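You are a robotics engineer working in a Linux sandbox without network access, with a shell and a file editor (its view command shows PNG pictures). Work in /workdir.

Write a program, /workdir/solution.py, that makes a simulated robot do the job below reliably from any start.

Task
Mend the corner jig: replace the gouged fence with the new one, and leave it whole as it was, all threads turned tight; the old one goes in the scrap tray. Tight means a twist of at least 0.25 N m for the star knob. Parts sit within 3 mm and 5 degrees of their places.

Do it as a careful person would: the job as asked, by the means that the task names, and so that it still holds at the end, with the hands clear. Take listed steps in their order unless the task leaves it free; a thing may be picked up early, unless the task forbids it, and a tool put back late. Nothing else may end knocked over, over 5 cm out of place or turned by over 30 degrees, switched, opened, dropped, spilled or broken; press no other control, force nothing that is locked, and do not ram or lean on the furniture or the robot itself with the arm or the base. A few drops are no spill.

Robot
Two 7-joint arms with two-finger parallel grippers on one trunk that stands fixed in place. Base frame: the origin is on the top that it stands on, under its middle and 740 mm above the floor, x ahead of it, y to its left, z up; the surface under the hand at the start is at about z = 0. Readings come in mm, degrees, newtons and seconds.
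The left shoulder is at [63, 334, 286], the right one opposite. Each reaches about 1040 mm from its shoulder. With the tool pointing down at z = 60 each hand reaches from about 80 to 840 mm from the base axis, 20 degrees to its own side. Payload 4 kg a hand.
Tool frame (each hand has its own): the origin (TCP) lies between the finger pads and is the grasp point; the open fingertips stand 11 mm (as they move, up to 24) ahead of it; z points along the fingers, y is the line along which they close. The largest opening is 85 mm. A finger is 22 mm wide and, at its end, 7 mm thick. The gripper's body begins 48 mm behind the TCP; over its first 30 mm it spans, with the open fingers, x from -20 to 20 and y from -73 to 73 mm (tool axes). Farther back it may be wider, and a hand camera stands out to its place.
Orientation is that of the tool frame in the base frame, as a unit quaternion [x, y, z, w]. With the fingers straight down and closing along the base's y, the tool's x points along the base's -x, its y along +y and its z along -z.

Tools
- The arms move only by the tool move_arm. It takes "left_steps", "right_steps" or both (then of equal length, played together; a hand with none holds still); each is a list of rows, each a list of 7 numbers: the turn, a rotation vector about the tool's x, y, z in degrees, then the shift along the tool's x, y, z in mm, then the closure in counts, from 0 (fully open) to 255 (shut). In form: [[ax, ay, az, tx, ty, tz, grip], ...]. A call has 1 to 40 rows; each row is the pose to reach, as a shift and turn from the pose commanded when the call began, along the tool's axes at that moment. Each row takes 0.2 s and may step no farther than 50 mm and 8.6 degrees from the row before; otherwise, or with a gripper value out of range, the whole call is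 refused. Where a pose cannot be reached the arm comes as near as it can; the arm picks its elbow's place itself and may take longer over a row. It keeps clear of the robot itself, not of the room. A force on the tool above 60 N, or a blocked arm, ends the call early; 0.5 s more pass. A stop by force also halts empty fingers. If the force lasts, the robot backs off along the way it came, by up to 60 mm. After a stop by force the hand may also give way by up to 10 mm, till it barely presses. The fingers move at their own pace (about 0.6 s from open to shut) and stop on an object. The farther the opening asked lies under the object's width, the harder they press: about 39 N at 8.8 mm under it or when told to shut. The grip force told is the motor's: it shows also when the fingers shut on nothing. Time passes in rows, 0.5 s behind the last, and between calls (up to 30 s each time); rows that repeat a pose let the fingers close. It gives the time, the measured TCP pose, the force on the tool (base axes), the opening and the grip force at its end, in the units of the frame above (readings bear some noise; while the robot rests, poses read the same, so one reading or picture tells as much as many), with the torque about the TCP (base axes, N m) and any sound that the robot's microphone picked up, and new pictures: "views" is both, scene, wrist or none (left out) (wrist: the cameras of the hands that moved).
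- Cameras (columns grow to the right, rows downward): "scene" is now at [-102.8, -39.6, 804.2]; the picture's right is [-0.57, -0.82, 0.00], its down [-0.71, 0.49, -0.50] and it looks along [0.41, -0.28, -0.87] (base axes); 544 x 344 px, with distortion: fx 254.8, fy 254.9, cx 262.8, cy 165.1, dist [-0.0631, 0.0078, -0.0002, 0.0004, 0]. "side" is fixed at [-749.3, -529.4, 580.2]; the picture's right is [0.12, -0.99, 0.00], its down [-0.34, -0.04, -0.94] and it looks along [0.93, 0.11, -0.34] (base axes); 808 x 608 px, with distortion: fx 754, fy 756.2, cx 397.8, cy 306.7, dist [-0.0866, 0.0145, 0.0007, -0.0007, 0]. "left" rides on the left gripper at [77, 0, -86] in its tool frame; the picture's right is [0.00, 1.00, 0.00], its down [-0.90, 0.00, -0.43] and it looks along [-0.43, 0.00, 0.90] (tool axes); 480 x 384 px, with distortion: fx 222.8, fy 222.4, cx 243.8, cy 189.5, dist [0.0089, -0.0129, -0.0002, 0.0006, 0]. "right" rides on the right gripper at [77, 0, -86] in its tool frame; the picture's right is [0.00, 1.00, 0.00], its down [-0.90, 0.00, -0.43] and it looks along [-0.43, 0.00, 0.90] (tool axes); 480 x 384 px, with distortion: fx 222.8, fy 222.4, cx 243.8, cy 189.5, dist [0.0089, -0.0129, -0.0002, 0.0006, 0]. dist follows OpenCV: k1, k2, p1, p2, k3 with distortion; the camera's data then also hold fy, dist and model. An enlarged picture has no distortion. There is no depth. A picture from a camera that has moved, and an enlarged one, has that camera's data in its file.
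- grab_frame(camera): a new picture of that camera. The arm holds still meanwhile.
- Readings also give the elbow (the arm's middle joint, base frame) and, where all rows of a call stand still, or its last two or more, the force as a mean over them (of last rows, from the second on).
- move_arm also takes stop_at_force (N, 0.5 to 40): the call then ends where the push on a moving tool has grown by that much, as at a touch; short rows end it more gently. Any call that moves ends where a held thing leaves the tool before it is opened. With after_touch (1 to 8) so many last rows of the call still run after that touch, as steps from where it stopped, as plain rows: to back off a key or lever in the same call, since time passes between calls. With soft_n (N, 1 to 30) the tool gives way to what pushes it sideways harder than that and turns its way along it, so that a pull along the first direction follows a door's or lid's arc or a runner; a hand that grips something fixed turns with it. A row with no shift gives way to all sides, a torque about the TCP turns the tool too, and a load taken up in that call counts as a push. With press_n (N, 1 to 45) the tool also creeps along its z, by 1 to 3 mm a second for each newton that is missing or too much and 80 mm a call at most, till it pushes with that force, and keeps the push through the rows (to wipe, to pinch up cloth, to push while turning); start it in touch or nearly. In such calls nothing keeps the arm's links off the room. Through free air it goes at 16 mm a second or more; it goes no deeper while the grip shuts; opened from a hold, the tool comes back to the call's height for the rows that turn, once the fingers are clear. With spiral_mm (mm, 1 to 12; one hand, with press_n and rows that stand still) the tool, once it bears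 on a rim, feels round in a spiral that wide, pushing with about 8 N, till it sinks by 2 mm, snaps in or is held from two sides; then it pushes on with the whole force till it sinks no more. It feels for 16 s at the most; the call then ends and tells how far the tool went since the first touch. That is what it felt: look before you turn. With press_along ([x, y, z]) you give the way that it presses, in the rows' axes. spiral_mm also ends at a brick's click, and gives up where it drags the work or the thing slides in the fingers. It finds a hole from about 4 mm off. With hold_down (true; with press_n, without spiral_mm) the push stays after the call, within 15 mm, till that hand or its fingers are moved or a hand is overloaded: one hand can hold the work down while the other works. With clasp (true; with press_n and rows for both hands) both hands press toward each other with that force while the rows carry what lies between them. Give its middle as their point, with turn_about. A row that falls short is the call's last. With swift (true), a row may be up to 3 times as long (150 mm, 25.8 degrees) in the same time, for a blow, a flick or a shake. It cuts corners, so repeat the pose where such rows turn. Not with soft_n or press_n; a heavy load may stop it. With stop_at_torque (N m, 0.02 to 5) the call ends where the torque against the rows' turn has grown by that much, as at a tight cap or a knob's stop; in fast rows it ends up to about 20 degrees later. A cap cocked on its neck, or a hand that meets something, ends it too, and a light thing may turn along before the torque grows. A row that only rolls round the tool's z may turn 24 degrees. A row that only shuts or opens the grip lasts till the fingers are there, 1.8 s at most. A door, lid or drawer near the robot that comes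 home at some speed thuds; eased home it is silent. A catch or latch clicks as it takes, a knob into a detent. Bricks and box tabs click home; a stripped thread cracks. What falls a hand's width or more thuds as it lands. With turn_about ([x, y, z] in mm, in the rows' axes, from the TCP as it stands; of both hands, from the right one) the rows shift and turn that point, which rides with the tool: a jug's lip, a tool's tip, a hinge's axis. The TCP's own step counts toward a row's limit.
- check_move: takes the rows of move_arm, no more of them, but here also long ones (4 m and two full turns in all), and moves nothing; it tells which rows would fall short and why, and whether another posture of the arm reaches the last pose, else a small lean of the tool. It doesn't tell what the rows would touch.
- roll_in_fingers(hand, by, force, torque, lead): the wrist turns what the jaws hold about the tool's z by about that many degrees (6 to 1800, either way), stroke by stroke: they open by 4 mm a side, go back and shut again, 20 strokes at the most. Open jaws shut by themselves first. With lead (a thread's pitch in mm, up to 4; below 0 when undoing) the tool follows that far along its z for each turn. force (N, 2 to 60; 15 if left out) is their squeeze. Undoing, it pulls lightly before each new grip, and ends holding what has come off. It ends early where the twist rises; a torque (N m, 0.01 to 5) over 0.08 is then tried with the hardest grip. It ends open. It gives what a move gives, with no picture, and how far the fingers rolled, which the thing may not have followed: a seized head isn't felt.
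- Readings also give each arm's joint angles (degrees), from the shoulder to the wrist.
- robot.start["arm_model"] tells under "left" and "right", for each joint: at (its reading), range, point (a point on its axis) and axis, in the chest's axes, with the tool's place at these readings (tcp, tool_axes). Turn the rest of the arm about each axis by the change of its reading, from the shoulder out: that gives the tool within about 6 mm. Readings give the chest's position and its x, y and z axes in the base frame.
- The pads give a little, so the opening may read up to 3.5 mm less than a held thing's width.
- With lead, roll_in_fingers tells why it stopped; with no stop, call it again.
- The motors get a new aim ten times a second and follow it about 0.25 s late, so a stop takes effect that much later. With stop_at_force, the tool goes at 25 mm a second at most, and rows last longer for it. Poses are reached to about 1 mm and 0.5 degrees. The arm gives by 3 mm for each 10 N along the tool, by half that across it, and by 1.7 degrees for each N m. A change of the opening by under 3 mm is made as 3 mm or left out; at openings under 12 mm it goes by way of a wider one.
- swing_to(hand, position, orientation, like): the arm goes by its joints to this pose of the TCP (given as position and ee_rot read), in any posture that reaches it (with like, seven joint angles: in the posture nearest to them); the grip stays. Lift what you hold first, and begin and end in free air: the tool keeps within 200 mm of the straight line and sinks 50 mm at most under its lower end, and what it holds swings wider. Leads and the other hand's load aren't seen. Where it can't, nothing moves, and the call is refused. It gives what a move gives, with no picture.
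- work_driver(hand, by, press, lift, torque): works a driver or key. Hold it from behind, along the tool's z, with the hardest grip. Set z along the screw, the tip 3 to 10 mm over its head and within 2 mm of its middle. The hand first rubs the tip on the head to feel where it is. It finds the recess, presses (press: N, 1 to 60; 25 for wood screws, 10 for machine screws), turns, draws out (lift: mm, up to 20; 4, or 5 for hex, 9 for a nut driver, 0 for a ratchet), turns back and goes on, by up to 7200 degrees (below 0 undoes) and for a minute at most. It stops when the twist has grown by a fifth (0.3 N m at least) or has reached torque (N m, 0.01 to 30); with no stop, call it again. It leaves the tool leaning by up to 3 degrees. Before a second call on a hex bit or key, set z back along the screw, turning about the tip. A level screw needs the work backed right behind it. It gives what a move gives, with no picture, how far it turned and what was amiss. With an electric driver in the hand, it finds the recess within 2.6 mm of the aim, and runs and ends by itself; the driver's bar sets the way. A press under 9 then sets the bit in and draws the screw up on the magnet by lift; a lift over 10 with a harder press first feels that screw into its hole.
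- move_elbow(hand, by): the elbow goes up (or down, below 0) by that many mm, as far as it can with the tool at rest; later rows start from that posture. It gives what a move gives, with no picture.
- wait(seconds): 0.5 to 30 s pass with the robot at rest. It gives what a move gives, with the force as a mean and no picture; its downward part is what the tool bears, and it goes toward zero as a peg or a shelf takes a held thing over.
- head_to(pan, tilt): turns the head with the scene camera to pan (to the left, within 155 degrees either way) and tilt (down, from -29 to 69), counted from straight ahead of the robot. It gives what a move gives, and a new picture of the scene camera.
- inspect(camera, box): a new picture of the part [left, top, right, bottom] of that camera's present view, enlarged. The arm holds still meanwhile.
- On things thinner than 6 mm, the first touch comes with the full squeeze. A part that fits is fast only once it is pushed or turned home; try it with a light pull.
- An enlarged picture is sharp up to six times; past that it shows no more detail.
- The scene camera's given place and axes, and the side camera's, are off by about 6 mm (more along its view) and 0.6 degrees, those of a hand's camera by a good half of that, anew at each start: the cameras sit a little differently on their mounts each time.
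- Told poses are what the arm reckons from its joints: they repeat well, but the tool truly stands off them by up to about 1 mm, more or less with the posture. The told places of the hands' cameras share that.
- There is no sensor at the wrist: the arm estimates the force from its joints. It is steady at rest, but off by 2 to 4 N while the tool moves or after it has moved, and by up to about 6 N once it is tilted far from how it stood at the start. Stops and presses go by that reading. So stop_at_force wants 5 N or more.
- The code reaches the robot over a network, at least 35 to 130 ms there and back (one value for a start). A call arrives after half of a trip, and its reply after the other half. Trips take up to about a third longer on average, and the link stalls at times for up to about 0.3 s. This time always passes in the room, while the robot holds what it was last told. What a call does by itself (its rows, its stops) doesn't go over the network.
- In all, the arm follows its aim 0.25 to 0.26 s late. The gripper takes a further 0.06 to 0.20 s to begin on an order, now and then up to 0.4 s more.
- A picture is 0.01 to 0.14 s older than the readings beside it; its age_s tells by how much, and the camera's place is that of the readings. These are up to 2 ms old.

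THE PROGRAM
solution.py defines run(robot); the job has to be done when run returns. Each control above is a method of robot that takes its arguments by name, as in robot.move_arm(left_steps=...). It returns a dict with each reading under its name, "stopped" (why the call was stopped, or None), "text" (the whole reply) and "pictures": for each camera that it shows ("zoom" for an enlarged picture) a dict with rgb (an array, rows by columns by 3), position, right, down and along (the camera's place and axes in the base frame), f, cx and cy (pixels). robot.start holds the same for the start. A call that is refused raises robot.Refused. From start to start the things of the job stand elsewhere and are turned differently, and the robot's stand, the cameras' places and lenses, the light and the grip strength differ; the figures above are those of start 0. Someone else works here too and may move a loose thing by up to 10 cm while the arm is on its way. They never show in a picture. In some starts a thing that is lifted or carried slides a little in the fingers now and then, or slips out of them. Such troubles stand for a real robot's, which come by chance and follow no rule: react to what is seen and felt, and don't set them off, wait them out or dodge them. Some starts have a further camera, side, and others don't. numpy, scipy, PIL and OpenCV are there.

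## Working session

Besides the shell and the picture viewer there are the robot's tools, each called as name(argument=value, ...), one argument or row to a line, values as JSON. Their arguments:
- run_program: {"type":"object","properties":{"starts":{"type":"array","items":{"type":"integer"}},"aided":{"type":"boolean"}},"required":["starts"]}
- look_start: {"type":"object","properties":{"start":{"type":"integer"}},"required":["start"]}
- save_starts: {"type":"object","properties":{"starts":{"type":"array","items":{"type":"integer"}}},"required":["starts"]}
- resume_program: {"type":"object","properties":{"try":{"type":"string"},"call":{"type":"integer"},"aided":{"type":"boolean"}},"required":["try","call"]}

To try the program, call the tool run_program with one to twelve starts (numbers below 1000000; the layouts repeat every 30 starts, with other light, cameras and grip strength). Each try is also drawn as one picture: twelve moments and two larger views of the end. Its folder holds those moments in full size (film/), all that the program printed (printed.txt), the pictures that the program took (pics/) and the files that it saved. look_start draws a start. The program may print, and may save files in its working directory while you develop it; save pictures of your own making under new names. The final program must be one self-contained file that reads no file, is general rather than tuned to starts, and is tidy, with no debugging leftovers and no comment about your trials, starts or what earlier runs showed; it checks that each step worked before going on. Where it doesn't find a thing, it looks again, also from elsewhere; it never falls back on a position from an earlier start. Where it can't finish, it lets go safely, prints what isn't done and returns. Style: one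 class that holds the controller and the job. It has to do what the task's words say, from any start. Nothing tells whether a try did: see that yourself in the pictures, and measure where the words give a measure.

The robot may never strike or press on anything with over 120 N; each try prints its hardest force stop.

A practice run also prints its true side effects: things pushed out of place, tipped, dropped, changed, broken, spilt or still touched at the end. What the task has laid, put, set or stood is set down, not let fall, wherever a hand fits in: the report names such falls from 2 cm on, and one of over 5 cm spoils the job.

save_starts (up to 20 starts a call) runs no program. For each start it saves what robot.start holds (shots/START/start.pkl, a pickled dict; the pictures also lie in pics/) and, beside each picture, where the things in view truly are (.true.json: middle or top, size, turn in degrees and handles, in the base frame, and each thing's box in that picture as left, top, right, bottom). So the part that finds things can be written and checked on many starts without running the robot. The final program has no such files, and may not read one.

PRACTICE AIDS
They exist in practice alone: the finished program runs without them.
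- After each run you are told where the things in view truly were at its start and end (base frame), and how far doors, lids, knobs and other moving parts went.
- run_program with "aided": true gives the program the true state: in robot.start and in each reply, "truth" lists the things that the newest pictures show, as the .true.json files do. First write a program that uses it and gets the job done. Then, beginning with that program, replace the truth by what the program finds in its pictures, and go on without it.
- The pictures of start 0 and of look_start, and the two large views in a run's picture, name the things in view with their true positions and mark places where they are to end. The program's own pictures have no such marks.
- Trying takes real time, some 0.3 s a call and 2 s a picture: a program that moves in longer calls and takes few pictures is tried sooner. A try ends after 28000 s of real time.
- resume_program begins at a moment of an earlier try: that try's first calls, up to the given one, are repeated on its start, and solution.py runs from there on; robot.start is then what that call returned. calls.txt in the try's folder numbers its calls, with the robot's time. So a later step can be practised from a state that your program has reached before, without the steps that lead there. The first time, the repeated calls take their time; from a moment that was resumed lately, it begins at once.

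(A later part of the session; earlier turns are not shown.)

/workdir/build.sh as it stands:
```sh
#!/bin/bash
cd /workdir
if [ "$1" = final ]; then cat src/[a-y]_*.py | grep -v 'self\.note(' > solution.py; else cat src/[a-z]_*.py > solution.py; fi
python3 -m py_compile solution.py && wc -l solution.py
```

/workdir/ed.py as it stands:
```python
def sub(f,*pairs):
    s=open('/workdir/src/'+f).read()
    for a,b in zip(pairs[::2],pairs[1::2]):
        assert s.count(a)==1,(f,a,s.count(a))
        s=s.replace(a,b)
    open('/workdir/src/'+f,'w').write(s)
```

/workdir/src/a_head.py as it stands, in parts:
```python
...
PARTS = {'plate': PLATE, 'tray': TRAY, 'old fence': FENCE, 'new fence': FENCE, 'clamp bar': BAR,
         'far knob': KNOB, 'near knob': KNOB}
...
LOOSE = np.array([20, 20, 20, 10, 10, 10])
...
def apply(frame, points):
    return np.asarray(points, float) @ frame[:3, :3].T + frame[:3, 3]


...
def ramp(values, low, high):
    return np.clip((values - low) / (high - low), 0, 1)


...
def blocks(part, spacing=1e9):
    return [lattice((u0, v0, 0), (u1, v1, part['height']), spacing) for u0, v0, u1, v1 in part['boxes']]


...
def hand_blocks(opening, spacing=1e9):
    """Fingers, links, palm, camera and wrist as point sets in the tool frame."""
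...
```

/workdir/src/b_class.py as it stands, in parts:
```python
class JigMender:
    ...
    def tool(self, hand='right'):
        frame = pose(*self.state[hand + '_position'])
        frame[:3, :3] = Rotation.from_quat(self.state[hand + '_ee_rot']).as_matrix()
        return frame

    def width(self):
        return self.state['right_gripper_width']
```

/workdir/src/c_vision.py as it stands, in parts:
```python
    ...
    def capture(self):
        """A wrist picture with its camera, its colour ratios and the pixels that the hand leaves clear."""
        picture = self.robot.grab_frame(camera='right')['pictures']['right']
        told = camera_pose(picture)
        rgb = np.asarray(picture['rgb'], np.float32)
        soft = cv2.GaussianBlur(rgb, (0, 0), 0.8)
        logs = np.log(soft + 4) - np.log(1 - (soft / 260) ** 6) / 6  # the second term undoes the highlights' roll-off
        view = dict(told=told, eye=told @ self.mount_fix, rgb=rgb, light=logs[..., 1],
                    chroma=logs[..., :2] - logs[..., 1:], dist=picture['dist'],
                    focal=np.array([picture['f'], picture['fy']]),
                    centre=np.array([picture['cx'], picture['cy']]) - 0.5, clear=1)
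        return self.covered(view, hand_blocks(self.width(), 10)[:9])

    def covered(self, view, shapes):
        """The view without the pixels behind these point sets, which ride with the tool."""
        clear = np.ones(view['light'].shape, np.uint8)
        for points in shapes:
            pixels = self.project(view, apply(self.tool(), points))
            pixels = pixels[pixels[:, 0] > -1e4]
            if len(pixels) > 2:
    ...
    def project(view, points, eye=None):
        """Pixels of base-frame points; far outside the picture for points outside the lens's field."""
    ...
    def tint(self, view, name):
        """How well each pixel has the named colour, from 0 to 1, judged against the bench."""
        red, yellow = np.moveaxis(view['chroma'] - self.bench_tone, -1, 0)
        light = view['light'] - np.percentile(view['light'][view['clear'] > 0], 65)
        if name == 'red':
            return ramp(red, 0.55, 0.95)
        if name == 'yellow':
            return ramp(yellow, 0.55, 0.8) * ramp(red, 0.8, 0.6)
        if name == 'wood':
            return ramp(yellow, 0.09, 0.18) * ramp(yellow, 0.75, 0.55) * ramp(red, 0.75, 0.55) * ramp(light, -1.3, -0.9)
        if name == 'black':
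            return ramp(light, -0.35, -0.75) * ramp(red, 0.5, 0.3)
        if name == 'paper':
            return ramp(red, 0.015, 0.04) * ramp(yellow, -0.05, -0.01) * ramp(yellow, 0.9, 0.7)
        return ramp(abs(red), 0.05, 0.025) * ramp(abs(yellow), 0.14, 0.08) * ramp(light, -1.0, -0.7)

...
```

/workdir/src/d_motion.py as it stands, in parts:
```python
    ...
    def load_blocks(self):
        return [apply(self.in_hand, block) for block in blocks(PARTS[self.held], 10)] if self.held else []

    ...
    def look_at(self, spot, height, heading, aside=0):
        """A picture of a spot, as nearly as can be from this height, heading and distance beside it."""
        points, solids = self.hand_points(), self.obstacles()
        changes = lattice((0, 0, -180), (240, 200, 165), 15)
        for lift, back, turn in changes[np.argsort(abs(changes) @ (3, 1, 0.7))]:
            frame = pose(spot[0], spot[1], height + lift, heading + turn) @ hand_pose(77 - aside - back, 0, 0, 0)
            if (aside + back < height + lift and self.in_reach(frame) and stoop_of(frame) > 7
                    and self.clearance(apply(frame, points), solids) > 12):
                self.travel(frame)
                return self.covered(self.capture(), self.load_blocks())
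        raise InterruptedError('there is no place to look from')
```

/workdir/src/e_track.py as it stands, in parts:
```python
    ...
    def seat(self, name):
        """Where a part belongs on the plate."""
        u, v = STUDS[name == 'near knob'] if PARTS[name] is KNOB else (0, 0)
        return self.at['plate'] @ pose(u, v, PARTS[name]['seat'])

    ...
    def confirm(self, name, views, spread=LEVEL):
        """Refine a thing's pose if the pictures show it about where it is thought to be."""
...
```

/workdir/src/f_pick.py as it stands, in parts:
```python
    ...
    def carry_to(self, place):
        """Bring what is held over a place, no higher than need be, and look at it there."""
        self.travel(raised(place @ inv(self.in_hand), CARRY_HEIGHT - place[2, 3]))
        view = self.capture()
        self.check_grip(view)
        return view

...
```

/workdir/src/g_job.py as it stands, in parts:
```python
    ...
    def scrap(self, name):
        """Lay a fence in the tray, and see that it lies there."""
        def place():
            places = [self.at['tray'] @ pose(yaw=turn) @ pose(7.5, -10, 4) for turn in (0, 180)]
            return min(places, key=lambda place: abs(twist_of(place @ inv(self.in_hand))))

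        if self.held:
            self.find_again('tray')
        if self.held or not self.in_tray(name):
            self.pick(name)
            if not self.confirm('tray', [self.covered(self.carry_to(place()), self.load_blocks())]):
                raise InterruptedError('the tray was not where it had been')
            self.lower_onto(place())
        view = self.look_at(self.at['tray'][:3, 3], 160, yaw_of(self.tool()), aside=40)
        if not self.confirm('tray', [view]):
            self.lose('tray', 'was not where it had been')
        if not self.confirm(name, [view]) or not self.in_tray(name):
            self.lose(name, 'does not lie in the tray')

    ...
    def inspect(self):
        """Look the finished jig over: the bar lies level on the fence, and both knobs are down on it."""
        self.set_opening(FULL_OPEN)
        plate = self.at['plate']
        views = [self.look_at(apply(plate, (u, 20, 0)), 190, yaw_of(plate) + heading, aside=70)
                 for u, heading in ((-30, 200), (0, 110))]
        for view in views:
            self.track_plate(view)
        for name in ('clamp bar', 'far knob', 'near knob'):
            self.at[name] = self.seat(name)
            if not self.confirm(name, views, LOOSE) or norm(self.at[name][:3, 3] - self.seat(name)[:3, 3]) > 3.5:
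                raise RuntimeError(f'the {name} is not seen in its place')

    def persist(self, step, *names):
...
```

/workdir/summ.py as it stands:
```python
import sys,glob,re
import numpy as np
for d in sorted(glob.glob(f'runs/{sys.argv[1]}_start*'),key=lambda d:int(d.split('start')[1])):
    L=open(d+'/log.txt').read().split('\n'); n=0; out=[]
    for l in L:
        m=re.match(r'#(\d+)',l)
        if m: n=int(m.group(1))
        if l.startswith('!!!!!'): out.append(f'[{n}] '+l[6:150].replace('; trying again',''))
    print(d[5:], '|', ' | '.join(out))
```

```bash
cd /workdir && python3 - <<'EOF'
from ed import sub
sub('c_vision.py','ramp(yellow, 0.75, 0.55)','ramp(yellow, 0.6, 0.44)',
'''        return self.covered(view, hand_blocks(self.width(), 10)[:9])

    def covered(self, view, shapes):
        """The view without the pixels behind these point sets, which ride with the tool."""
        clear = np.ones(view['light'].shape, np.uint8)
        for points in shapes:
            pixels = self.project(view, apply(self.tool(), points))
''','''        return self.covered(view, self.tool(), hand_blocks(self.width(), 10)[:9])

    def covered(self, view, frame, shapes):
        """The view without the pixels behind these point sets, which are given in this frame."""
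        clear = np.ones(view['light'].shape, np.uint8)
        for points in shapes:
            pixels = self.project(view, apply(frame, points))
''')
sub('d_motion.py','self.covered(self.capture(), self.load_blocks())','self.covered(self.capture(), self.tool(), self.load_blocks())')
sub('g_job.py','''            if not self.confirm('tray', [self.covered(self.carry_to(place()), self.load_blocks())]):
''','''            view = self.carry_to(place())
            if not self.confirm('tray', [self.covered(view, self.tool(), self.load_blocks())]):
''','''        for name in ('clamp bar', 'far knob', 'near knob'):
            self.at[name] = self.seat(name)
            if not self.confirm(name, views, LOOSE) or norm(self.at[name][:3, 3] - self.seat(name)[:3, 3]) > 3.5:
                raise RuntimeError(f'the {name} is not seen in its place')
''','''        for name in ('far knob', 'near knob', 'clamp bar'):
            self.at[name] = self.seat(name)
            if not self.confirm(name, views, LOOSE) or norm(self.at[name][:3, 3] - self.seat(name)[:3, 3]) > 3.5:
                raise RuntimeError(f'the {name} is not seen in its place')
            views = [self.covered(view, self.seat(name), blocks(PARTS[name])) for view in views]
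''')
EOF
grep -n "covered" src/*.py; ./build.sh; grep -h "confirm .* knob" runs/018_start{0,1,3}/log.txt | tail -6
```

```text
src/c_vision.py:14:        return self.covered(view, self.tool(), hand_blocks(self.width(), 10)[:9])
src/c_vision.py:16:    def covered(self, view, frame, shapes):
src/d_motion.py:176:                return self.covered(self.capture(), self.tool(), self.load_blocks())
src/g_job.py:55:            if not self.confirm('tray', [self.covered(view, self.tool(), self.load_blocks())]):
src/g_job.py:194:            views = [self.covered(view, self.seat(name), blocks(PARTS[name])) for view in views]
1287 solution.py
   confirm near knob centre [ 436.84 -454.13   31.  ] [15.81  0.  ] share 0.96 
   confirm near knob centre [ 437.54 -454.97   31.  ] [75.66  0.  ] share 0.88 
   confirm far knob centre [ 390.96 -502.76   31.  ] [15.21  0.  ] share 0.94 
   confirm far knob centre [ 391.7 -503.4   31. ] [15.2  0. ] share 0.88 
   confirm far knob centre [ 435.37 -378.24   58.43] [-59.64   1.48] share 0.96 
   confirm near knob centre [ 279.37 -348.26   58.26] [-59.63   3.69] share 0.93 
```

run_program(
  starts=[2,5,10,11,12,13,18,19,20,21,22,23],
  aided=true,
)

```text
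start 2: the program ran to its end; ended at 855 s after 523 calls; force stops 0; side effects: none; picture: runs/021_start2/film.png
truly, at the start (base frame, mm): new fence middle [188.0, -44.0, 9.0], turned 138.0 degrees; clamp bar middle [356.0, -367.0, 40.0], turned -45.0 degrees; star knob middle [434.0, -379.0, 59.0], turned -45.0 degrees; star knob middle [278.0, -347.0, 59.0], turned -45.0 degrees; gouged fence middle [358.0, -381.0, 26.0], turned -45.0 degrees; scrap tray top [573.0, -572.0, 4.0], turned -45.0 degrees; jig leaflet middle [535.0, -111.0, 133.0], turned -46.0 degrees; jig plate middle [361.0, -388.0, 26.0], turned -45.0 degrees; scrap tray middle [573.0, -572.0, 18.0], turned -45.0 degrees
truly, at the end (base frame, mm): new fence middle [357.0, -380.0, 26.0], turned -45.0 degrees; clamp bar middle [355.0, -365.0, 40.0], turned -45.0 degrees; star knob middle [433.0, -378.0, 59.0], turned 57.0 degrees; star knob middle [277.0, -347.0, 59.0], turned 65.0 degrees; gouged fence middle [570.0, -578.0, 13.0], turned -45.0 degrees; scrap tray top [573.0, -572.0, 4.0], turned -45.0 degrees; jig plate middle [360.0, -387.0, 26.0], turned -45.0 degrees; jig leaflet middle [535.0, -111.0, 133.0], turned -46.0 degrees; scrap tray middle [573.0, -572.0, 18.0], turned -45.0 degrees
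the clamp bar slipped out of the fingers; trying again
The jig is mended and the gouged fence is in the scrap tray.

start 5: the program ran to its end; ended at 881 s after 507 calls; force stops 0; side effects: none; picture: runs/021_start5/film.png
truly, at the start (base frame, mm): new fence middle [230.0, -112.0, 9.0], turned -102.0 degrees; clamp bar middle [391.0, -402.0, 40.0], turned -45.0 degrees; star knob middle [469.0, -414.0, 59.0], turned -45.0 degrees; star knob middle [313.0, -383.0, 59.0], turned -45.0 degrees; gouged fence middle [393.0, -417.0, 26.0], turned -45.0 degrees; scrap tray top [609.0, -608.0, 4.0], turned -45.0 degrees; jig plate middle [397.0, -424.0, 26.0], turned -45.0 degrees; jig leaflet middle [611.0, -296.0, 133.0], turned -42.0 degrees; scrap tray middle [609.0, -608.0, 18.0], turned -45.0 degrees
truly, at the end (base frame, mm): new fence middle [393.0, -417.0, 26.0], turned -45.0 degrees; clamp bar middle [391.0, -403.0, 40.0], turned -45.0 degrees; star knob middle [469.0, -415.0, 59.0], turned 58.0 degrees; star knob middle [312.0, -384.0, 59.0], turned 60.0 degrees; gouged fence middle [613.0, -621.0, 13.0], turned -45.0 degrees; scrap tray top [609.0, -608.0, 4.0], turned -45.0 degrees; jig plate middle [396.0, -424.0, 26.0], turned -45.0 degrees; jig leaflet middle [611.0, -296.0, 133.0], turned -42.0 degrees; scrap tray middle [609.0, -608.0, 18.0], turned -45.0 degrees
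The jig is mended and the gouged fence is in the scrap tray.

start 10: the program ran to its end; ended at 859 s after 511 calls; force stops 0; side effects: none; picture: runs/021_start10/film.png
truly, at the start (base frame, mm): new fence middle [186.0, -195.0, 9.0], turned -85.0 degrees; clamp bar middle [356.0, -367.0, 40.0], turned -45.0 degrees; star knob middle [434.0, -379.0, 59.0], turned -45.0 degrees; star knob middle [278.0, -347.0, 59.0], turned -45.0 degrees; gouged fence middle [358.0, -381.0, 26.0], turned -45.0 degrees; scrap tray top [573.0, -572.0, 4.0], turned -45.0 degrees; jig plate middle [361.0, -388.0, 26.0], turned -45.0 degrees; jig leaflet middle [614.0, -271.0, 133.0], turned -41.0 degrees; scrap tray middle [573.0, -572.0, 18.0], turned -45.0 degrees
truly, at the end (base frame, mm): new fence middle [358.0, -381.0, 26.0], turned -45.0 degrees; clamp bar middle [356.0, -367.0, 40.0], turned -45.0 degrees; star knob middle [434.0, -379.0, 59.0], turned 57.0 degrees; star knob middle [277.0, -348.0, 59.0], turned 68.0 degrees; gouged fence middle [570.0, -578.0, 13.0], turned -45.0 degrees; scrap tray top [573.0, -572.0, 4.0], turned -45.0 degrees; jig plate middle [361.0, -389.0, 26.0], turned -45.0 degrees; jig leaflet middle [614.0, -271.0, 133.0], turned -41.0 degrees; scrap tray middle [573.0, -572.0, 18.0], turned -45.0 degrees
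The jig is mended and the gouged fence is in the scrap tray.

start 11: the program ran to its end; ended at 889 s after 527 calls; force stops 0; side effects: none; picture: runs/021_start11/film.png
truly, at the start (base frame, mm): new fence middle [226.0, -198.0, 9.0], turned 153.0 degrees; clamp bar middle [356.0, -367.0, 40.0], turned -45.0 degrees; star knob middle [434.0, -379.0, 59.0], turned -45.0 degrees; star knob middle [278.0, -347.0, 59.0], turned -45.0 degrees; gouged fence middle [358.0, -381.0, 26.0], turned -45.0 degrees; scrap tray top [573.0, -572.0, 4.0], turned -45.0 degrees; jig leaflet middle [595.0, -174.0, 133.0], turned -52.0 degrees; scrap tray middle [573.0, -572.0, 18.0], turned -45.0 degrees; jig plate middle [361.0, -388.0, 26.0], turned -45.0 degrees
truly, at the end (base frame, mm): new fence middle [357.0, -382.0, 26.0], turned -44.0 degrees; clamp bar middle [355.0, -368.0, 40.0], turned -44.0 degrees; star knob middle [434.0, -379.0, 59.0], turned 52.0 degrees; star knob middle [277.0, -349.0, 59.0], turned 59.0 degrees; gouged fence middle [569.0, -577.0, 13.0], turned -45.0 degrees; scrap tray top [573.0, -572.0, 4.0], turned -45.0 degrees; jig plate middle [361.0, -389.0, 26.0], turned -44.0 degrees; jig leaflet middle [595.0, -174.0, 133.0], turned -52.0 degrees; scrap tray middle [573.0, -572.0, 18.0], turned -45.0 degrees
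The jig is mended and the gouged fence is in the scrap tray.

start 12: the program ran to its end; ended at 875 s after 523 calls; force stops 0; side effects: none; picture: runs/021_start12/film.png
truly, at the start (base frame, mm): new fence middle [152.0, -140.0, 9.0], turned 136.0 degrees; clamp bar middle [356.0, -367.0, 40.0], turned -45.0 degrees; star knob middle [434.0, -379.0, 59.0], turned -45.0 degrees; star knob middle [278.0, -347.0, 59.0], turned -45.0 degrees; gouged fence middle [358.0, -381.0, 26.0], turned -45.0 degrees; scrap tray top [573.0, -572.0, 4.0], turned -45.0 degrees; scrap tray middle [573.0, -572.0, 18.0], turned -45.0 degrees; jig plate middle [361.0, -388.0, 26.0], turned -45.0 degrees; jig leaflet middle [633.0, -277.0, 133.0], turned -55.0 degrees
truly, at the end (base frame, mm): new fence middle [358.0, -380.0, 26.0], turned -45.0 degrees; clamp bar middle [356.0, -365.0, 40.0], turned -44.0 degrees; star knob middle [434.0, -377.0, 59.0], turned 58.0 degrees; star knob middle [278.0, -346.0, 59.0], turned 63.0 degrees; gouged fence middle [571.0, -578.0, 13.0], turned -45.0 degrees; scrap tray top [573.0, -572.0, 4.0], turned -45.0 degrees; jig plate middle [362.0, -387.0, 26.0], turned -44.0 degrees; jig leaflet middle [633.0, -277.0, 133.0], turned -55.0 degrees; scrap tray middle [573.0, -572.0, 18.0], turned -45.0 degrees
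The jig is mended and the gouged fence is in the scrap tray.

start 13: the program ran to its end; ended at 897 s after 532 calls; force stops 0; side effects: none; picture: runs/021_start13/film.png
truly, at the start (base frame, mm): new fence middle [189.0, -164.0, 9.0], turned 180.0 degrees; clamp bar middle [427.0, -437.0, 40.0], turned -45.0 degrees; star knob middle [505.0, -450.0, 59.0], turned -45.0 degrees; star knob middle [349.0, -418.0, 59.0], turned -45.0 degrees; gouged fence middle [429.0, -452.0, 26.0], turned -45.0 degrees; scrap tray top [644.0, -643.0, 4.0], turned -45.0 degrees; jig plate middle [432.0, -459.0, 26.0], turned -45.0 degrees; jig leaflet middle [642.0, -329.0, 133.0], turned -44.0 degrees; scrap tray middle [644.0, -643.0, 18.0], turned -45.0 degrees
truly, at the end (base frame, mm): new fence middle [428.0, -453.0, 26.0], turned -44.0 degrees; clamp bar middle [426.0, -439.0, 40.0], turned -44.0 degrees; star knob middle [505.0, -450.0, 59.0], turned -131.0 degrees; star knob middle [348.0, -420.0, 59.0], turned 108.0 degrees; gouged fence middle [641.0, -649.0, 13.0], turned -45.0 degrees; scrap tray top [644.0, -643.0, 4.0], turned -45.0 degrees; jig plate middle [432.0, -460.0, 26.0], turned -44.0 degrees; jig leaflet middle [642.0, -329.0, 133.0], turned -44.0 degrees; scrap tray middle [644.0, -643.0, 18.0], turned -45.0 degrees
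the new fence has been moved; trying again
The jig is mended and the gouged fence is in the scrap tray.

start 18: the program ran to its end; ended at 841 s after 514 calls; force stops 0; side effects: none; picture: runs/021_start18/film.png
truly, at the start (base frame, mm): new fence middle [175.0, -45.0, 9.0], turned -147.0 degrees; clamp bar middle [356.0, -367.0, 40.0], turned -45.0 degrees; star knob middle [434.0, -379.0, 59.0], turned -45.0 degrees; star knob middle [278.0, -347.0, 59.0], turned -45.0 degrees; gouged fence middle [358.0, -381.0, 26.0], turned -45.0 degrees; scrap tray top [573.0, -572.0, 4.0], turned -45.0 degrees; jig leaflet middle [591.0, -165.0, 133.0], turned -46.0 degrees; scrap tray middle [573.0, -572.0, 18.0], turned -45.0 degrees; jig plate middle [361.0, -388.0, 26.0], turned -45.0 degrees
truly, at the end (base frame, mm): new fence middle [357.0, -381.0, 26.0], turned -44.0 degrees; clamp bar middle [355.0, -366.0, 40.0], turned -44.0 degrees; star knob middle [434.0, -377.0, 59.0], turned 56.0 degrees; star knob middle [277.0, -348.0, 59.0], turned 75.0 degrees; gouged fence middle [570.0, -576.0, 13.0], turned -45.0 degrees; scrap tray top [573.0, -572.0, 4.0], turned -45.0 degrees; jig plate middle [361.0, -388.0, 26.0], turned -44.0 degrees; jig leaflet middle [591.0, -165.0, 133.0], turned -46.0 degrees; scrap tray middle [573.0, -572.0, 18.0], turned -45.0 degrees
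The jig is mended and the gouged fence is in the scrap tray.

start 19: the program ran to its end; ended at 839 s after 527 calls; force stops 0; side effects: none; picture: runs/021_start19/film.png
truly, at the start (base frame, mm): new fence middle [172.0, -196.0, 9.0], turned 173.0 degrees; clamp bar middle [427.0, -437.0, 40.0], turned -45.0 degrees; star knob middle [505.0, -450.0, 59.0], turned -45.0 degrees; star knob middle [349.0, -418.0, 59.0], turned -45.0 degrees; gouged fence middle [429.0, -452.0, 26.0], turned -45.0 degrees; scrap tray top [644.0, -643.0, 4.0], turned -45.0 degrees; jig plate middle [432.0, -459.0, 26.0], turned -45.0 degrees; jig leaflet middle [585.0, -208.0, 133.0], turned -61.0 degrees; scrap tray middle [644.0, -643.0, 18.0], turned -45.0 degrees
truly, at the end (base frame, mm): new fence middle [429.0, -452.0, 26.0], turned -45.0 degrees; clamp bar middle [427.0, -437.0, 40.0], turned -45.0 degrees; star knob middle [505.0, -449.0, 59.0], turned 106.0 degrees; star knob middle [349.0, -418.0, 59.0], turned 108.0 degrees; gouged fence middle [642.0, -649.0, 13.0], turned -45.0 degrees; scrap tray top [644.0, -643.0, 4.0], turned -45.0 degrees; jig plate middle [432.0, -459.0, 26.0], turned -45.0 degrees; jig leaflet middle [585.0, -208.0, 133.0], turned -61.0 degrees; scrap tray middle [644.0, -643.0, 18.0], turned -45.0 degrees
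The jig is mended and the gouged fence is in the scrap tray.

start 20: the program ran to its end; ended at 839 s after 524 calls; force stops 0; side effects: none; picture: runs/021_start20/film.png
truly, at the start (base frame, mm): new fence middle [185.0, -132.0, 9.0], turned 64.0 degrees; clamp bar middle [356.0, -367.0, 40.0], turned -45.0 degrees; star knob middle [434.0, -379.0, 59.0], turned -45.0 degrees; star knob middle [278.0, -347.0, 59.0], turned -45.0 degrees; gouged fence middle [358.0, -381.0, 26.0], turned -45.0 degrees; scrap tray top [573.0, -572.0, 4.0], turned -45.0 degrees; jig leaflet middle [520.0, -113.0, 133.0], turned -44.0 degrees; scrap tray middle [573.0, -572.0, 18.0], turned -45.0 degrees; jig plate middle [361.0, -388.0, 26.0], turned -45.0 degrees
truly, at the end (base frame, mm): new fence middle [358.0, -380.0, 26.0], turned -45.0 degrees; clamp bar middle [357.0, -366.0, 40.0], turned -44.0 degrees; star knob middle [434.0, -377.0, 59.0], turned 179.0 degrees; star knob middle [278.0, -347.0, 59.0], turned 70.0 degrees; gouged fence middle [575.0, -582.0, 13.0], turned -45.0 degrees; scrap tray top [573.0, -572.0, 4.0], turned -45.0 degrees; jig plate middle [362.0, -387.0, 26.0], turned -44.0 degrees; jig leaflet middle [520.0, -113.0, 133.0], turned -44.0 degrees; scrap tray middle [573.0, -572.0, 18.0], turned -45.0 degrees
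The jig is mended and the gouged fence is in the scrap tray.

start 21: the program ran to its end; ended at 812 s after 503 calls; force stops 0; side effects: none; picture: runs/021_start21/film.png
truly, at the start (base frame, mm): new fence middle [150.0, -124.0, 9.0], turned -3.0 degrees; clamp bar middle [356.0, -367.0, 40.0], turned -45.0 degrees; star knob middle [434.0, -379.0, 59.0], turned -45.0 degrees; star knob middle [278.0, -347.0, 59.0], turned -45.0 degrees; gouged fence middle [358.0, -381.0, 26.0], turned -45.0 degrees; scrap tray top [573.0, -572.0, 4.0], turned -45.0 degrees; jig plate middle [361.0, -388.0, 26.0], turned -45.0 degrees; scrap tray middle [573.0, -572.0, 18.0], turned -45.0 degrees; jig leaflet middle [556.0, -191.0, 133.0], turned -48.0 degrees
truly, at the end (base frame, mm): new fence middle [356.0, -381.0, 26.0], turned -44.0 degrees; clamp bar middle [355.0, -366.0, 40.0], turned -44.0 degrees; star knob middle [433.0, -377.0, 59.0], turned 60.0 degrees; star knob middle [276.0, -348.0, 59.0], turned 58.0 degrees; gouged fence middle [569.0, -578.0, 13.0], turned -45.0 degrees; scrap tray top [573.0, -572.0, 4.0], turned -45.0 degrees; jig plate middle [360.0, -388.0, 26.0], turned -44.0 degrees; jig leaflet middle [556.0, -191.0, 133.0], turned -48.0 degrees; scrap tray middle [573.0, -572.0, 18.0], turned -45.0 degrees
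The jig is mended and the gouged fence is in the scrap tray.

start 22: the program ran to its end; ended at 816 s after 496 calls; force stops 0; side effects: none; picture: runs/021_start22/film.png
truly, at the start (base frame, mm): new fence middle [241.0, -137.0, 9.0], turned -57.0 degrees; clamp bar middle [427.0, -437.0, 40.0], turned -45.0 degrees; star knob middle [505.0, -450.0, 59.0], turned -45.0 degrees; star knob middle [349.0, -418.0, 59.0], turned -45.0 degrees; gouged fence middle [428.0, -452.0, 26.0], turned -45.0 degrees; scrap tray top [644.0, -643.0, 4.0], turned -45.0 degrees; jig plate middle [432.0, -459.0, 26.0], turned -45.0 degrees; scrap tray middle [644.0, -643.0, 18.0], turned -45.0 degrees; jig leaflet middle [682.0, -348.0, 133.0], turned -52.0 degrees
truly, at the end (base frame, mm): new fence middle [430.0, -451.0, 26.0], turned -45.0 degrees; clamp bar middle [428.0, -436.0, 40.0], turned -45.0 degrees; star knob middle [506.0, -449.0, 59.0], turned 111.0 degrees; star knob middle [349.0, -418.0, 59.0], turned 107.0 degrees; gouged fence middle [641.0, -648.0, 13.0], turned -45.0 degrees; scrap tray top [644.0, -643.0, 4.0], turned -45.0 degrees; jig plate middle [433.0, -458.0, 26.0], turned -45.0 degrees; jig leaflet middle [682.0, -348.0, 133.0], turned -52.0 degrees; scrap tray middle [644.0, -643.0, 18.0], turned -45.0 degrees
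The jig is mended and the gouged fence is in the scrap tray.

start 23: the program ran to its end; ended at 993 s after 563 calls; force stops 0; side effects: none; picture: runs/021_start23/film.png
truly, at the start (base frame, mm): new fence middle [126.0, -113.0, 9.0], turned -97.0 degrees; clamp bar middle [356.0, -367.0, 40.0], turned -45.0 degrees; star knob middle [434.0, -379.0, 59.0], turned -45.0 degrees; star knob middle [278.0, -347.0, 59.0], turned -45.0 degrees; gouged fence middle [358.0, -381.0, 26.0], turned -45.0 degrees; scrap tray top [573.0, -572.0, 4.0], turned -45.0 degrees; jig leaflet middle [553.0, -225.0, 133.0], turned -40.0 degrees; scrap tray middle [573.0, -572.0, 18.0], turned -45.0 degrees; jig plate middle [361.0, -388.0, 26.0], turned -45.0 degrees
truly, at the end (base frame, mm): new fence middle [358.0, -381.0, 26.0], turned -44.0 degrees; clamp bar middle [357.0, -366.0, 40.0], turned -44.0 degrees; star knob middle [435.0, -378.0, 59.0], turned 57.0 degrees; star knob middle [278.0, -347.0, 59.0], turned 65.0 degrees; gouged fence middle [566.0, -574.0, 13.0], turned -45.0 degrees; scrap tray top [573.0, -572.0, 4.0], turned -45.0 degrees; jig plate middle [362.0, -388.0, 26.0], turned -44.0 degrees; jig leaflet middle [553.0, -225.0, 133.0], turned -40.0 degrees; scrap tray middle [573.0, -572.0, 18.0], turned -45.0 degrees
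there is no free way for the hand; trying again
there is no free way for the hand; trying again
there is no free way for the hand; trying again
there is no free way for the hand; trying again
there is no free way for the hand; trying again
there is no free way for the hand; trying again
The jig is mended and the gouged fence is in the scrap tray.
```

```bash
cd /workdir && python3 summ.py 021; grep -h "turned" runs/021_*/log.txt | awk '{print $2,$4}' | tr '\n' ' '; echo; grep -n -B6 -A3 "no free way" runs/021_start23/log.txt | cut -c1-220 | head -90
```

```text
021_start2 | [248] the clamp bar slipped out of the fingers | [521] The jig is mended and the gouged fence is in the scrap tray.
021_start5 | [505] The jig is mended and the gouged fence is in the scrap tray.
021_start10 | [509] The jig is mended and the gouged fence is in the scrap tray.
021_start11 | [525] The jig is mended and the gouged fence is in the scrap tray.
021_start12 | [521] The jig is mended and the gouged fence is in the scrap tray.
021_start13 | [284] the new fence has been moved | [530] The jig is mended and the gouged fence is in the scrap tray.
021_start18 | [512] The jig is mended and the gouged fence is in the scrap tray.
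021_start19 | [525] The jig is mended and the gouged fence is in the scrap tray.
021_start20 | [522] The jig is mended and the gouged fence is in the scrap tray.
021_start21 | [501] The jig is mended and the gouged fence is in the scrap tray.
021_start22 | [494] The jig is mended and the gouged fence is in the scrap tray.
021_start23 | [302] there is no free way for the hand | [302] there is no free way for the hand | [302] there is no free way for the hand | [302] there is no free way for the hand | [302] there is no free way for the hand | [302] there is no free way for the hand | [561] The jig is mended and the gouged fence is in the scrap tray.
near 1931.4799734119238 far 1929.9635485765816 near 1927.681299770074 far 1935.9043278187623 near 1937.6506743701682 far 1929.4749086554411 near 1928.4422005328222 far 1926.1836582247715 near 1922.3514506892554 far 1932.9980530008102 near 1928.514328613012 far 1932.2496873402886 near 1932.604762687859 far 1930.5766379115848 near 1928.8086076964607 far 1929.6922805828924 near 1931.151630253218 far 1927.6550067840437 near 1929.989196843288 far 1924.5013081318355 near 1934.6851123937001 far 1929.3196295425462 near 1931.1295081986398 far 1928.2747173411185 
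447-      TRUTH new fence [(196.0, -45.0, 53.0, -90.0, 0)]
448-#301 t491 move 18x [  -0.1    0.2  -45.1 -310.   130.4  -30.5  255. ]  -> [ 371.6 -327.4  102.9] h-45.2 l0.4 F [-0.8, 0.9, 1.3] w 40.1 J [-31  26 -41 127 103] 
449-      TRUTH new fence [(357.0, -381.0, 84.0, -45.0, 0)]
450-#302 grab_frame
451-      TRUTH new fence [(357.0, -381.0, 85.0, -45.0, 0)]
452-   grip new fence centre [ 357.34 -380.4    84.58] [-45.29   0.21] share 1.00 [  -0.1     0.03   -0.75 -179.88    0.2 ]
453:!!!!! there is no free way for the hand; trying again
454:!!!!! there is no free way for the hand; trying again
455:!!!!! there is no free way for the hand; trying again
456:!!!!! there is no free way for the hand; trying again
457:!!!!! there is no free way for the hand; trying again
458:!!!!! there is no free way for the hand; trying again
459-#303 t526 move 20x [  0.    0.5 -65.2 263.3 149.8 -32.  255. ]  -> [291.8 -35.2 134.7] h19.9 l0.5 F [-0.8, 0.6, 0.4] w 40.1 J [ 12  36 -58 113 111] 
460-      TRUTH new fence [(334.0, -70.0, 116.0, 20.0, 1)]
461-#304 t528 move 3x [  0.1  -0.4  -0.1  -0.7  -0.3  62.8 255. ]  -> [292.  -35.   72.4] h20.4 l0.2 F [-0.4, 0.5, 0.3] w 40.1 J [ 18  41 -50 117 104] 
```

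```bash
cd /workdir && grep -B9 "turned" runs/021_start{2,13,20}/log.txt -h | cut -c1-260; cat runs/021_start2/printed.txt | tail -20; ls runs/021_start2 | grep -v fit_
```

```text
      TRUTH new fence [(357.0, -380.0, 26.0, -44.0, 0)]
      TRUTH star knob [(388.0, -501.0, 31.0, 15.0, 0), (277.0, -347.0, 59.0, 72.0, 0)]
#420 t668 move 1x [  0.   0.   0.   0.   0.   0. 106.]  -> [ 276.8 -347.1   82.6] h-106.7 l0.2 F [0.6, -0.6, -0.3] w 49.6 J [-32  20 -33 144  46] 
#421 t669 move 1x [  0.   0.   0.   0.   0.   0. 255.]  -> [ 276.9 -347.1   82.6] h-106.8 l0.2 F [1.5, 0.2, -0.2] w 34.9 J [-32  20 -33 144  46] 
#422 t672 move 15x [  0.   0.  30.   0.   0.   0. 255.] {'stop_at_torque': 0.55} -> [ 276.9 -347.    82.6] h-114.7 l0.1 F [-0.6, 0.9, -0.3] w 34.4 J [-30  19 -30 144  40] stopped in row 5 (right hand): the torque grew by the amount asked; th stopped in row 5 (
      TRUTH star knob [(388.0, -501.0, 31.0, 15.0, 0), (277.0, -347.0, 59.0, 65.0, 0)]
#423 t674 move 1x [  0.   0.   0.   0.   0.   0. 106.]  -> [ 276.8 -346.9   82.5] h-114.7 l0.1 F [1.0, -0.7, -0.2] w 49.6 J [-30  19 -30 144  40] 
      TRUTH jig plate [(360.0, -387.0, 26.0, -44.0, 0)]
#424 t674 move 2x [ -0.   -0.    0.    0.   -0.1 -30.  106. ]  -> [ 276.  -346.7  112.6] h-114.1 l0.0 F [1.2, -0.4, -1.0] w 49.6 J [-38  13 -39 142  50] 
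   turned near knob 1932.604762687859
--
#510 t835 move 1x [  0.   0.   0.   0.   0.   0. 255.]  -> [ 433.2 -377.3   82. ] h-84.7 l0.3 F [-2.5, 1.7, 0.5] w 34.9 J [-28  32 -29 117  78] 
#511 t836 move 9x [  0.   0. 120.   0.   0.  -0. 255.] {'stop_at_torque': 0.4} -> [ 433.4 -377.3   81.9] h-110.8 l0.1 F [-1.8, -0.4, -1.2] w 34.4 J [-23  31 -22 117  58] stopped in row 3 (right hand): the torque grew by the amount asked; th stopped in row 3 (r
      TRUTH star knob [(433.0, -378.0, 59.0, 69.0, 0), (277.0, -347.0, 59.0, 65.0, 0)]
#512 t837 move 1x [  0.   0.   0.   0.   0.   0. 106.]  -> [ 433.5 -377.3   81.9] h-110.7 l0.1 F [0.1, -1.4, -0.9] w 49.6 J [-23  31 -22 117  58] 
#513 t839 move 1x [  0.   0.   0.   0.   0.   0. 255.]  -> [ 433.4 -377.2   81.8] h-110.7 l0.1 F [-1.4, -0.9, -0.8] w 34.4 J [-23  31 -22 117  58] 
#514 t842 move 15x [  0.   0.  30.   0.   0.   0. 255.] {'stop_at_torque': 0.55} -> [ 433.5 -377.2   81.6] h-123.7 l0.3 F [0.7, -0.3, -0.7] w 34.9 J [-21  30 -18 117  48] stopped in row 8 (right hand): the torque grew by the amount asked; th stopped in row 8 (
      TRUTH star knob [(433.0, -378.0, 59.0, 57.0, 0), (277.0, -347.0, 59.0, 65.0, 0)]
#515 t843 move 1x [  0.   0.   0.   0.   0.   0. 106.]  -> [ 433.7 -377.    81.4] h-123.7 l0.3 F [0.3, -0.9, -0.7] w 49.6 J [-21  31 -18 117  48] 
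#516 t844 move 2x [ -0.   -0.    0.    0.1   0.  -30.  106. ]  -> [ 433.8 -377.8  111.6] h-123.7 l0.3 F [-0.2, 0.2, -1.1] w 49.6 J [-22  27 -20 116  50] 
   turned far knob 1930.5766379115848
--
      TRUTH star knob [(461.0, -573.0, 31.0, -164.0, 0), (348.0, -420.0, 59.0, 175.0, 0)]
#430 t705 move 9x [  0.   0. 120.   0.   0.  -0. 255.] {'stop_at_torque': 0.4} -> [ 347.2 -419.5   82.4] h-130.1 l0.1 F [-2.8, -2.9, 1.4] w 34.4 J [-28  24 -13 131  55] stopped in row 6 (right hand): the torque grew by the amount asked; th stopped in row 6 (ri
      TRUTH star knob [(461.0, -573.0, 31.0, -164.0, 0), (348.0, -420.0, 59.0, 110.0, 0)]
#431 t706 move 1x [  0.   0.   0.   0.   0.   0. 106.]  -> [ 347.2 -419.5   82.3] h-129.4 l0.1 F [-2.0, -2.6, 0.4] w 49.6 J [-28  24 -14 131  55] 
#432 t708 move 1x [  0.   0.   0.   0.   0.   0. 255.]  -> [ 347.2 -419.5   82.4] h-129.4 l0.1 F [-3.3, -1.9, 0.4] w 34.9 J [-28  24 -14 131  55] 
#433 t710 move 15x [  0.   0.  30.   0.   0.   0. 255.] {'stop_at_torque': 0.55} -> [ 347.3 -419.5   82.3] h-132.0 l0.1 F [-1.7, 0.0, -0.5] w 34.4 J [-28  24 -13 131  53] stopped in row 3 (right hand): the torque grew by the amount asked; th stopped in row 3 (
      TRUTH star knob [(461.0, -573.0, 31.0, -164.0, 0), (348.0, -420.0, 59.0, 108.0, 0)]
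#434 t711 move 1x [  0.   0.   0.   0.   0.   0. 106.]  -> [ 347.3 -419.7   82.2] h-131.2 l0.1 F [-1.2, -1.4, 0.3] w 49.6 J [-28  24 -13 131  54] 
#435 t712 move 2x [ -0.    0.   -0.   -0.1  -0.  -30.  106. ]  -> [ 347.3 -419.2  112.8] h-131.2 l0.1 F [-1.7, -1.5, -0.6] w 49.6 J [-30  19 -15 129  56] 
   turned near knob 1928.4422005328222
--
#520 t878 move 9x [  0.   0. 120.   0.   0.  -0. 255.] {'stop_at_torque': 0.4} -> [ 503.8 -449.4   83.1] h-126.4 l0.3 F [0.3, -1.2, -0.5] w 34.4 J [-20  36  -7 102  64] stopped in row 6 (right hand): the torque grew by the amount asked; th stopped in row 6 (ri
      TRUTH star knob [(505.0, -450.0, 59.0, -127.0, 0), (348.0, -420.0, 59.0, 108.0, 0)]
#521 t880 move 1x [  0.   0.   0.   0.   0.   0. 106.]  -> [ 503.8 -449.5   83.1] h-125.7 l0.3 F [-0.9, -1.7, -0.5] w 49.6 J [-20  36  -7 102  64] 
      TRUTH star knob [(505.0, -450.0, 59.0, -126.0, 0), (348.0, -420.0, 59.0, 108.0, 0)]
#522 t881 move 1x [  0.   0.   0.   0.   0.   0. 255.]  -> [ 503.8 -449.5   83.1] h-125.9 l0.3 F [-0.1, -1.5, 0.0] w 34.9 J [-20  36  -7 102  64] 
#523 t883 move 15x [  0.   0.  30.   0.   0.   0. 255.] {'stop_at_torque': 0.55} -> [ 503.8 -449.4   83. ] h-130.6 l0.3 F [-1.3, -0.4, -0.3] w 34.4 J [-19  36  -6 102  60] stopped in row 4 (right hand): the torque grew by the amount asked; th stopped in row 4 
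      TRUTH star knob [(505.0, -450.0, 59.0, -131.0, 0), (348.0, -420.0, 59.0, 108.0, 0)]
#524 t884 move 1x [  0.   0.   0.   0.   0.   0. 106.]  -> [ 503.8 -449.4   82.9] h-130.3 l0.3 F [-1.8, -0.7, -0.2] w 49.6 J [-19  36  -6 102  60] 
#525 t885 move 2x [  0.   -0.   -0.    0.2   0.1 -30.  106. ]  -> [ 504.  -449.   113.4] h-130.3 l0.4 F [-2.8, -1.3, 0.7] w 49.6 J [-20  33  -6 100  61] 
   turned far knob 1926.1836582247715
--
#422 t659 move 9x [  0.   0. 120.   0.   0.  -0. 255.] {'stop_at_torque': 0.4} -> [ 277.6 -346.8   83.2] h-109.2 l0.3 F [0.4, 2.4, -1.2] w 34.8 J [-32  20 -33 144  44] stopped in row 6 (right hand): the torque grew by the amount asked; th stopped in row 6 (rig
      TRUTH star knob [(388.0, -501.0, 31.0, 135.0, 0), (278.0, -347.0, 59.0, 71.0, 0)]
#423 t660 move 1x [  0.   0.   0.   0.   0.   0. 106.]  -> [ 277.6 -346.8   83.1] h-108.1 l0.3 F [-0.8, 0.6, -0.9] w 49.6 J [-32  20 -33 144  45] 
#424 t662 move 1x [  0.   0.   0.   0.   0.   0. 255.]  -> [ 277.6 -346.8   83.1] h-108.2 l0.2 F [-1.1, 1.6, -1.0] w 34.8 J [-32  20 -33 144  45] 
#425 t663 move 15x [  0.   0.  30.   0.   0.   0. 255.] {'stop_at_torque': 0.55} -> [ 277.6 -346.7   83.1] h-110.5 l0.2 F [0.7, 0.2, -1.3] w 34.8 J [-31  20 -32 144  43] stopped in row 3 (right hand): the torque grew by the amount asked; th stopped in row 3 (r
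      TRUTH star knob [(388.0, -501.0, 31.0, 135.0, 0), (278.0, -347.0, 59.0, 69.0, 0)]
#426 t664 move 1x [  0.   0.   0.   0.   0.   0. 106.]  -> [ 277.6 -346.8   83.1] h-110.0 l0.2 F [-1.1, -0.3, -1.4] w 49.6 J [-31  20 -32 144  44] 
      TRUTH star knob [(388.0, -501.0, 31.0, 135.0, 0), (277.0, -347.0, 59.0, 69.0, 0)]
#427 t665 move 2x [  0.    0.    0.    0.1  -0.1 -30.  106. ]  -> [ 277.5 -347.   112.7] h-110.0 l0.1 F [-2.2, -0.1, -3.6] w 49.6 J [-40  14 -41 141  53] 
   turned near knob 1928.8086076964607
--
#512 t822 move 9x [  0.   0. 120.   0.   0.  -0. 255.] {'stop_at_torque': 0.4} -> [ 434.3 -377.6   83.1] h-119.0 l0.3 F [-2.1, 2.4, 2.8] w 34.8 J [-22  31 -20 117  51] stopped in row 6 (right hand): the torque grew by the amount asked; th stopped in row 6 (rig
      TRUTH star knob [(434.0, -377.0, 59.0, -179.0, 0), (278.0, -347.0, 59.0, 70.0, 0)]
#513 t823 move 1x [  0.   0.   0.   0.   0.   0. 106.]  -> [ 434.3 -377.6   83.1] h-117.9 l0.2 F [-0.4, 2.7, -0.7] w 49.6 J [-22  31 -21 117  52] 
#514 t824 move 1x [  0.   0.   0.   0.   0.   0. 255.]  -> [ 434.3 -377.6   83.1] h-117.9 l0.1 F [1.0, 1.9, 1.6] w 34.8 J [-22  31 -21 117  52] 
#515 t826 move 15x [  0.   0.  30.   0.   0.   0. 255.] {'stop_at_torque': 0.55} -> [ 434.4 -377.5   83. ] h-120.6 l0.0 F [-3.3, 4.4, 0.5] w 34.8 J [-22  31 -20 117  50] stopped in row 3 (right hand): the torque grew by the amount asked; th stopped in row 3 (r
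      TRUTH clamp bar [(357.0, -366.0, 40.0, -44.0, 0)]
      TRUTH star knob [(434.0, -377.0, 59.0, 179.0, 0), (278.0, -347.0, 59.0, 70.0, 0)]
#516 t827 move 1x [  0.   0.   0.   0.   0.   0. 106.]  -> [ 434.4 -377.6   83.1] h-120.1 l0.0 F [-1.5, 2.2, -0.6] w 49.6 J [-22  31 -20 117  50] 
#517 t828 move 2x [  0.   0.  -0.  -0.   0. -30. 106.]  -> [ 434.2 -377.9  112.9] h-120.1 l0.2 F [-1.9, 2.6, -0.4] w 49.6 J [-24  27 -22 115  52] 
   turned far knob 1929.6922805828924
the clamp bar slipped out of the fingers; trying again
The jig is mended and the gouged fence is in the scrap tray.
bench.npy
calls.txt
film
film.png
log.txt
pics
printed.txt
solution.py
state_000.pkl
state_001.pkl
state_010.pkl
state_020.pkl
state_129.pkl
state_238.pkl
state_271.pkl
state_289.pkl
state_317.pkl
state_335.pkl
state_424.pkl
state_516.pkl
```

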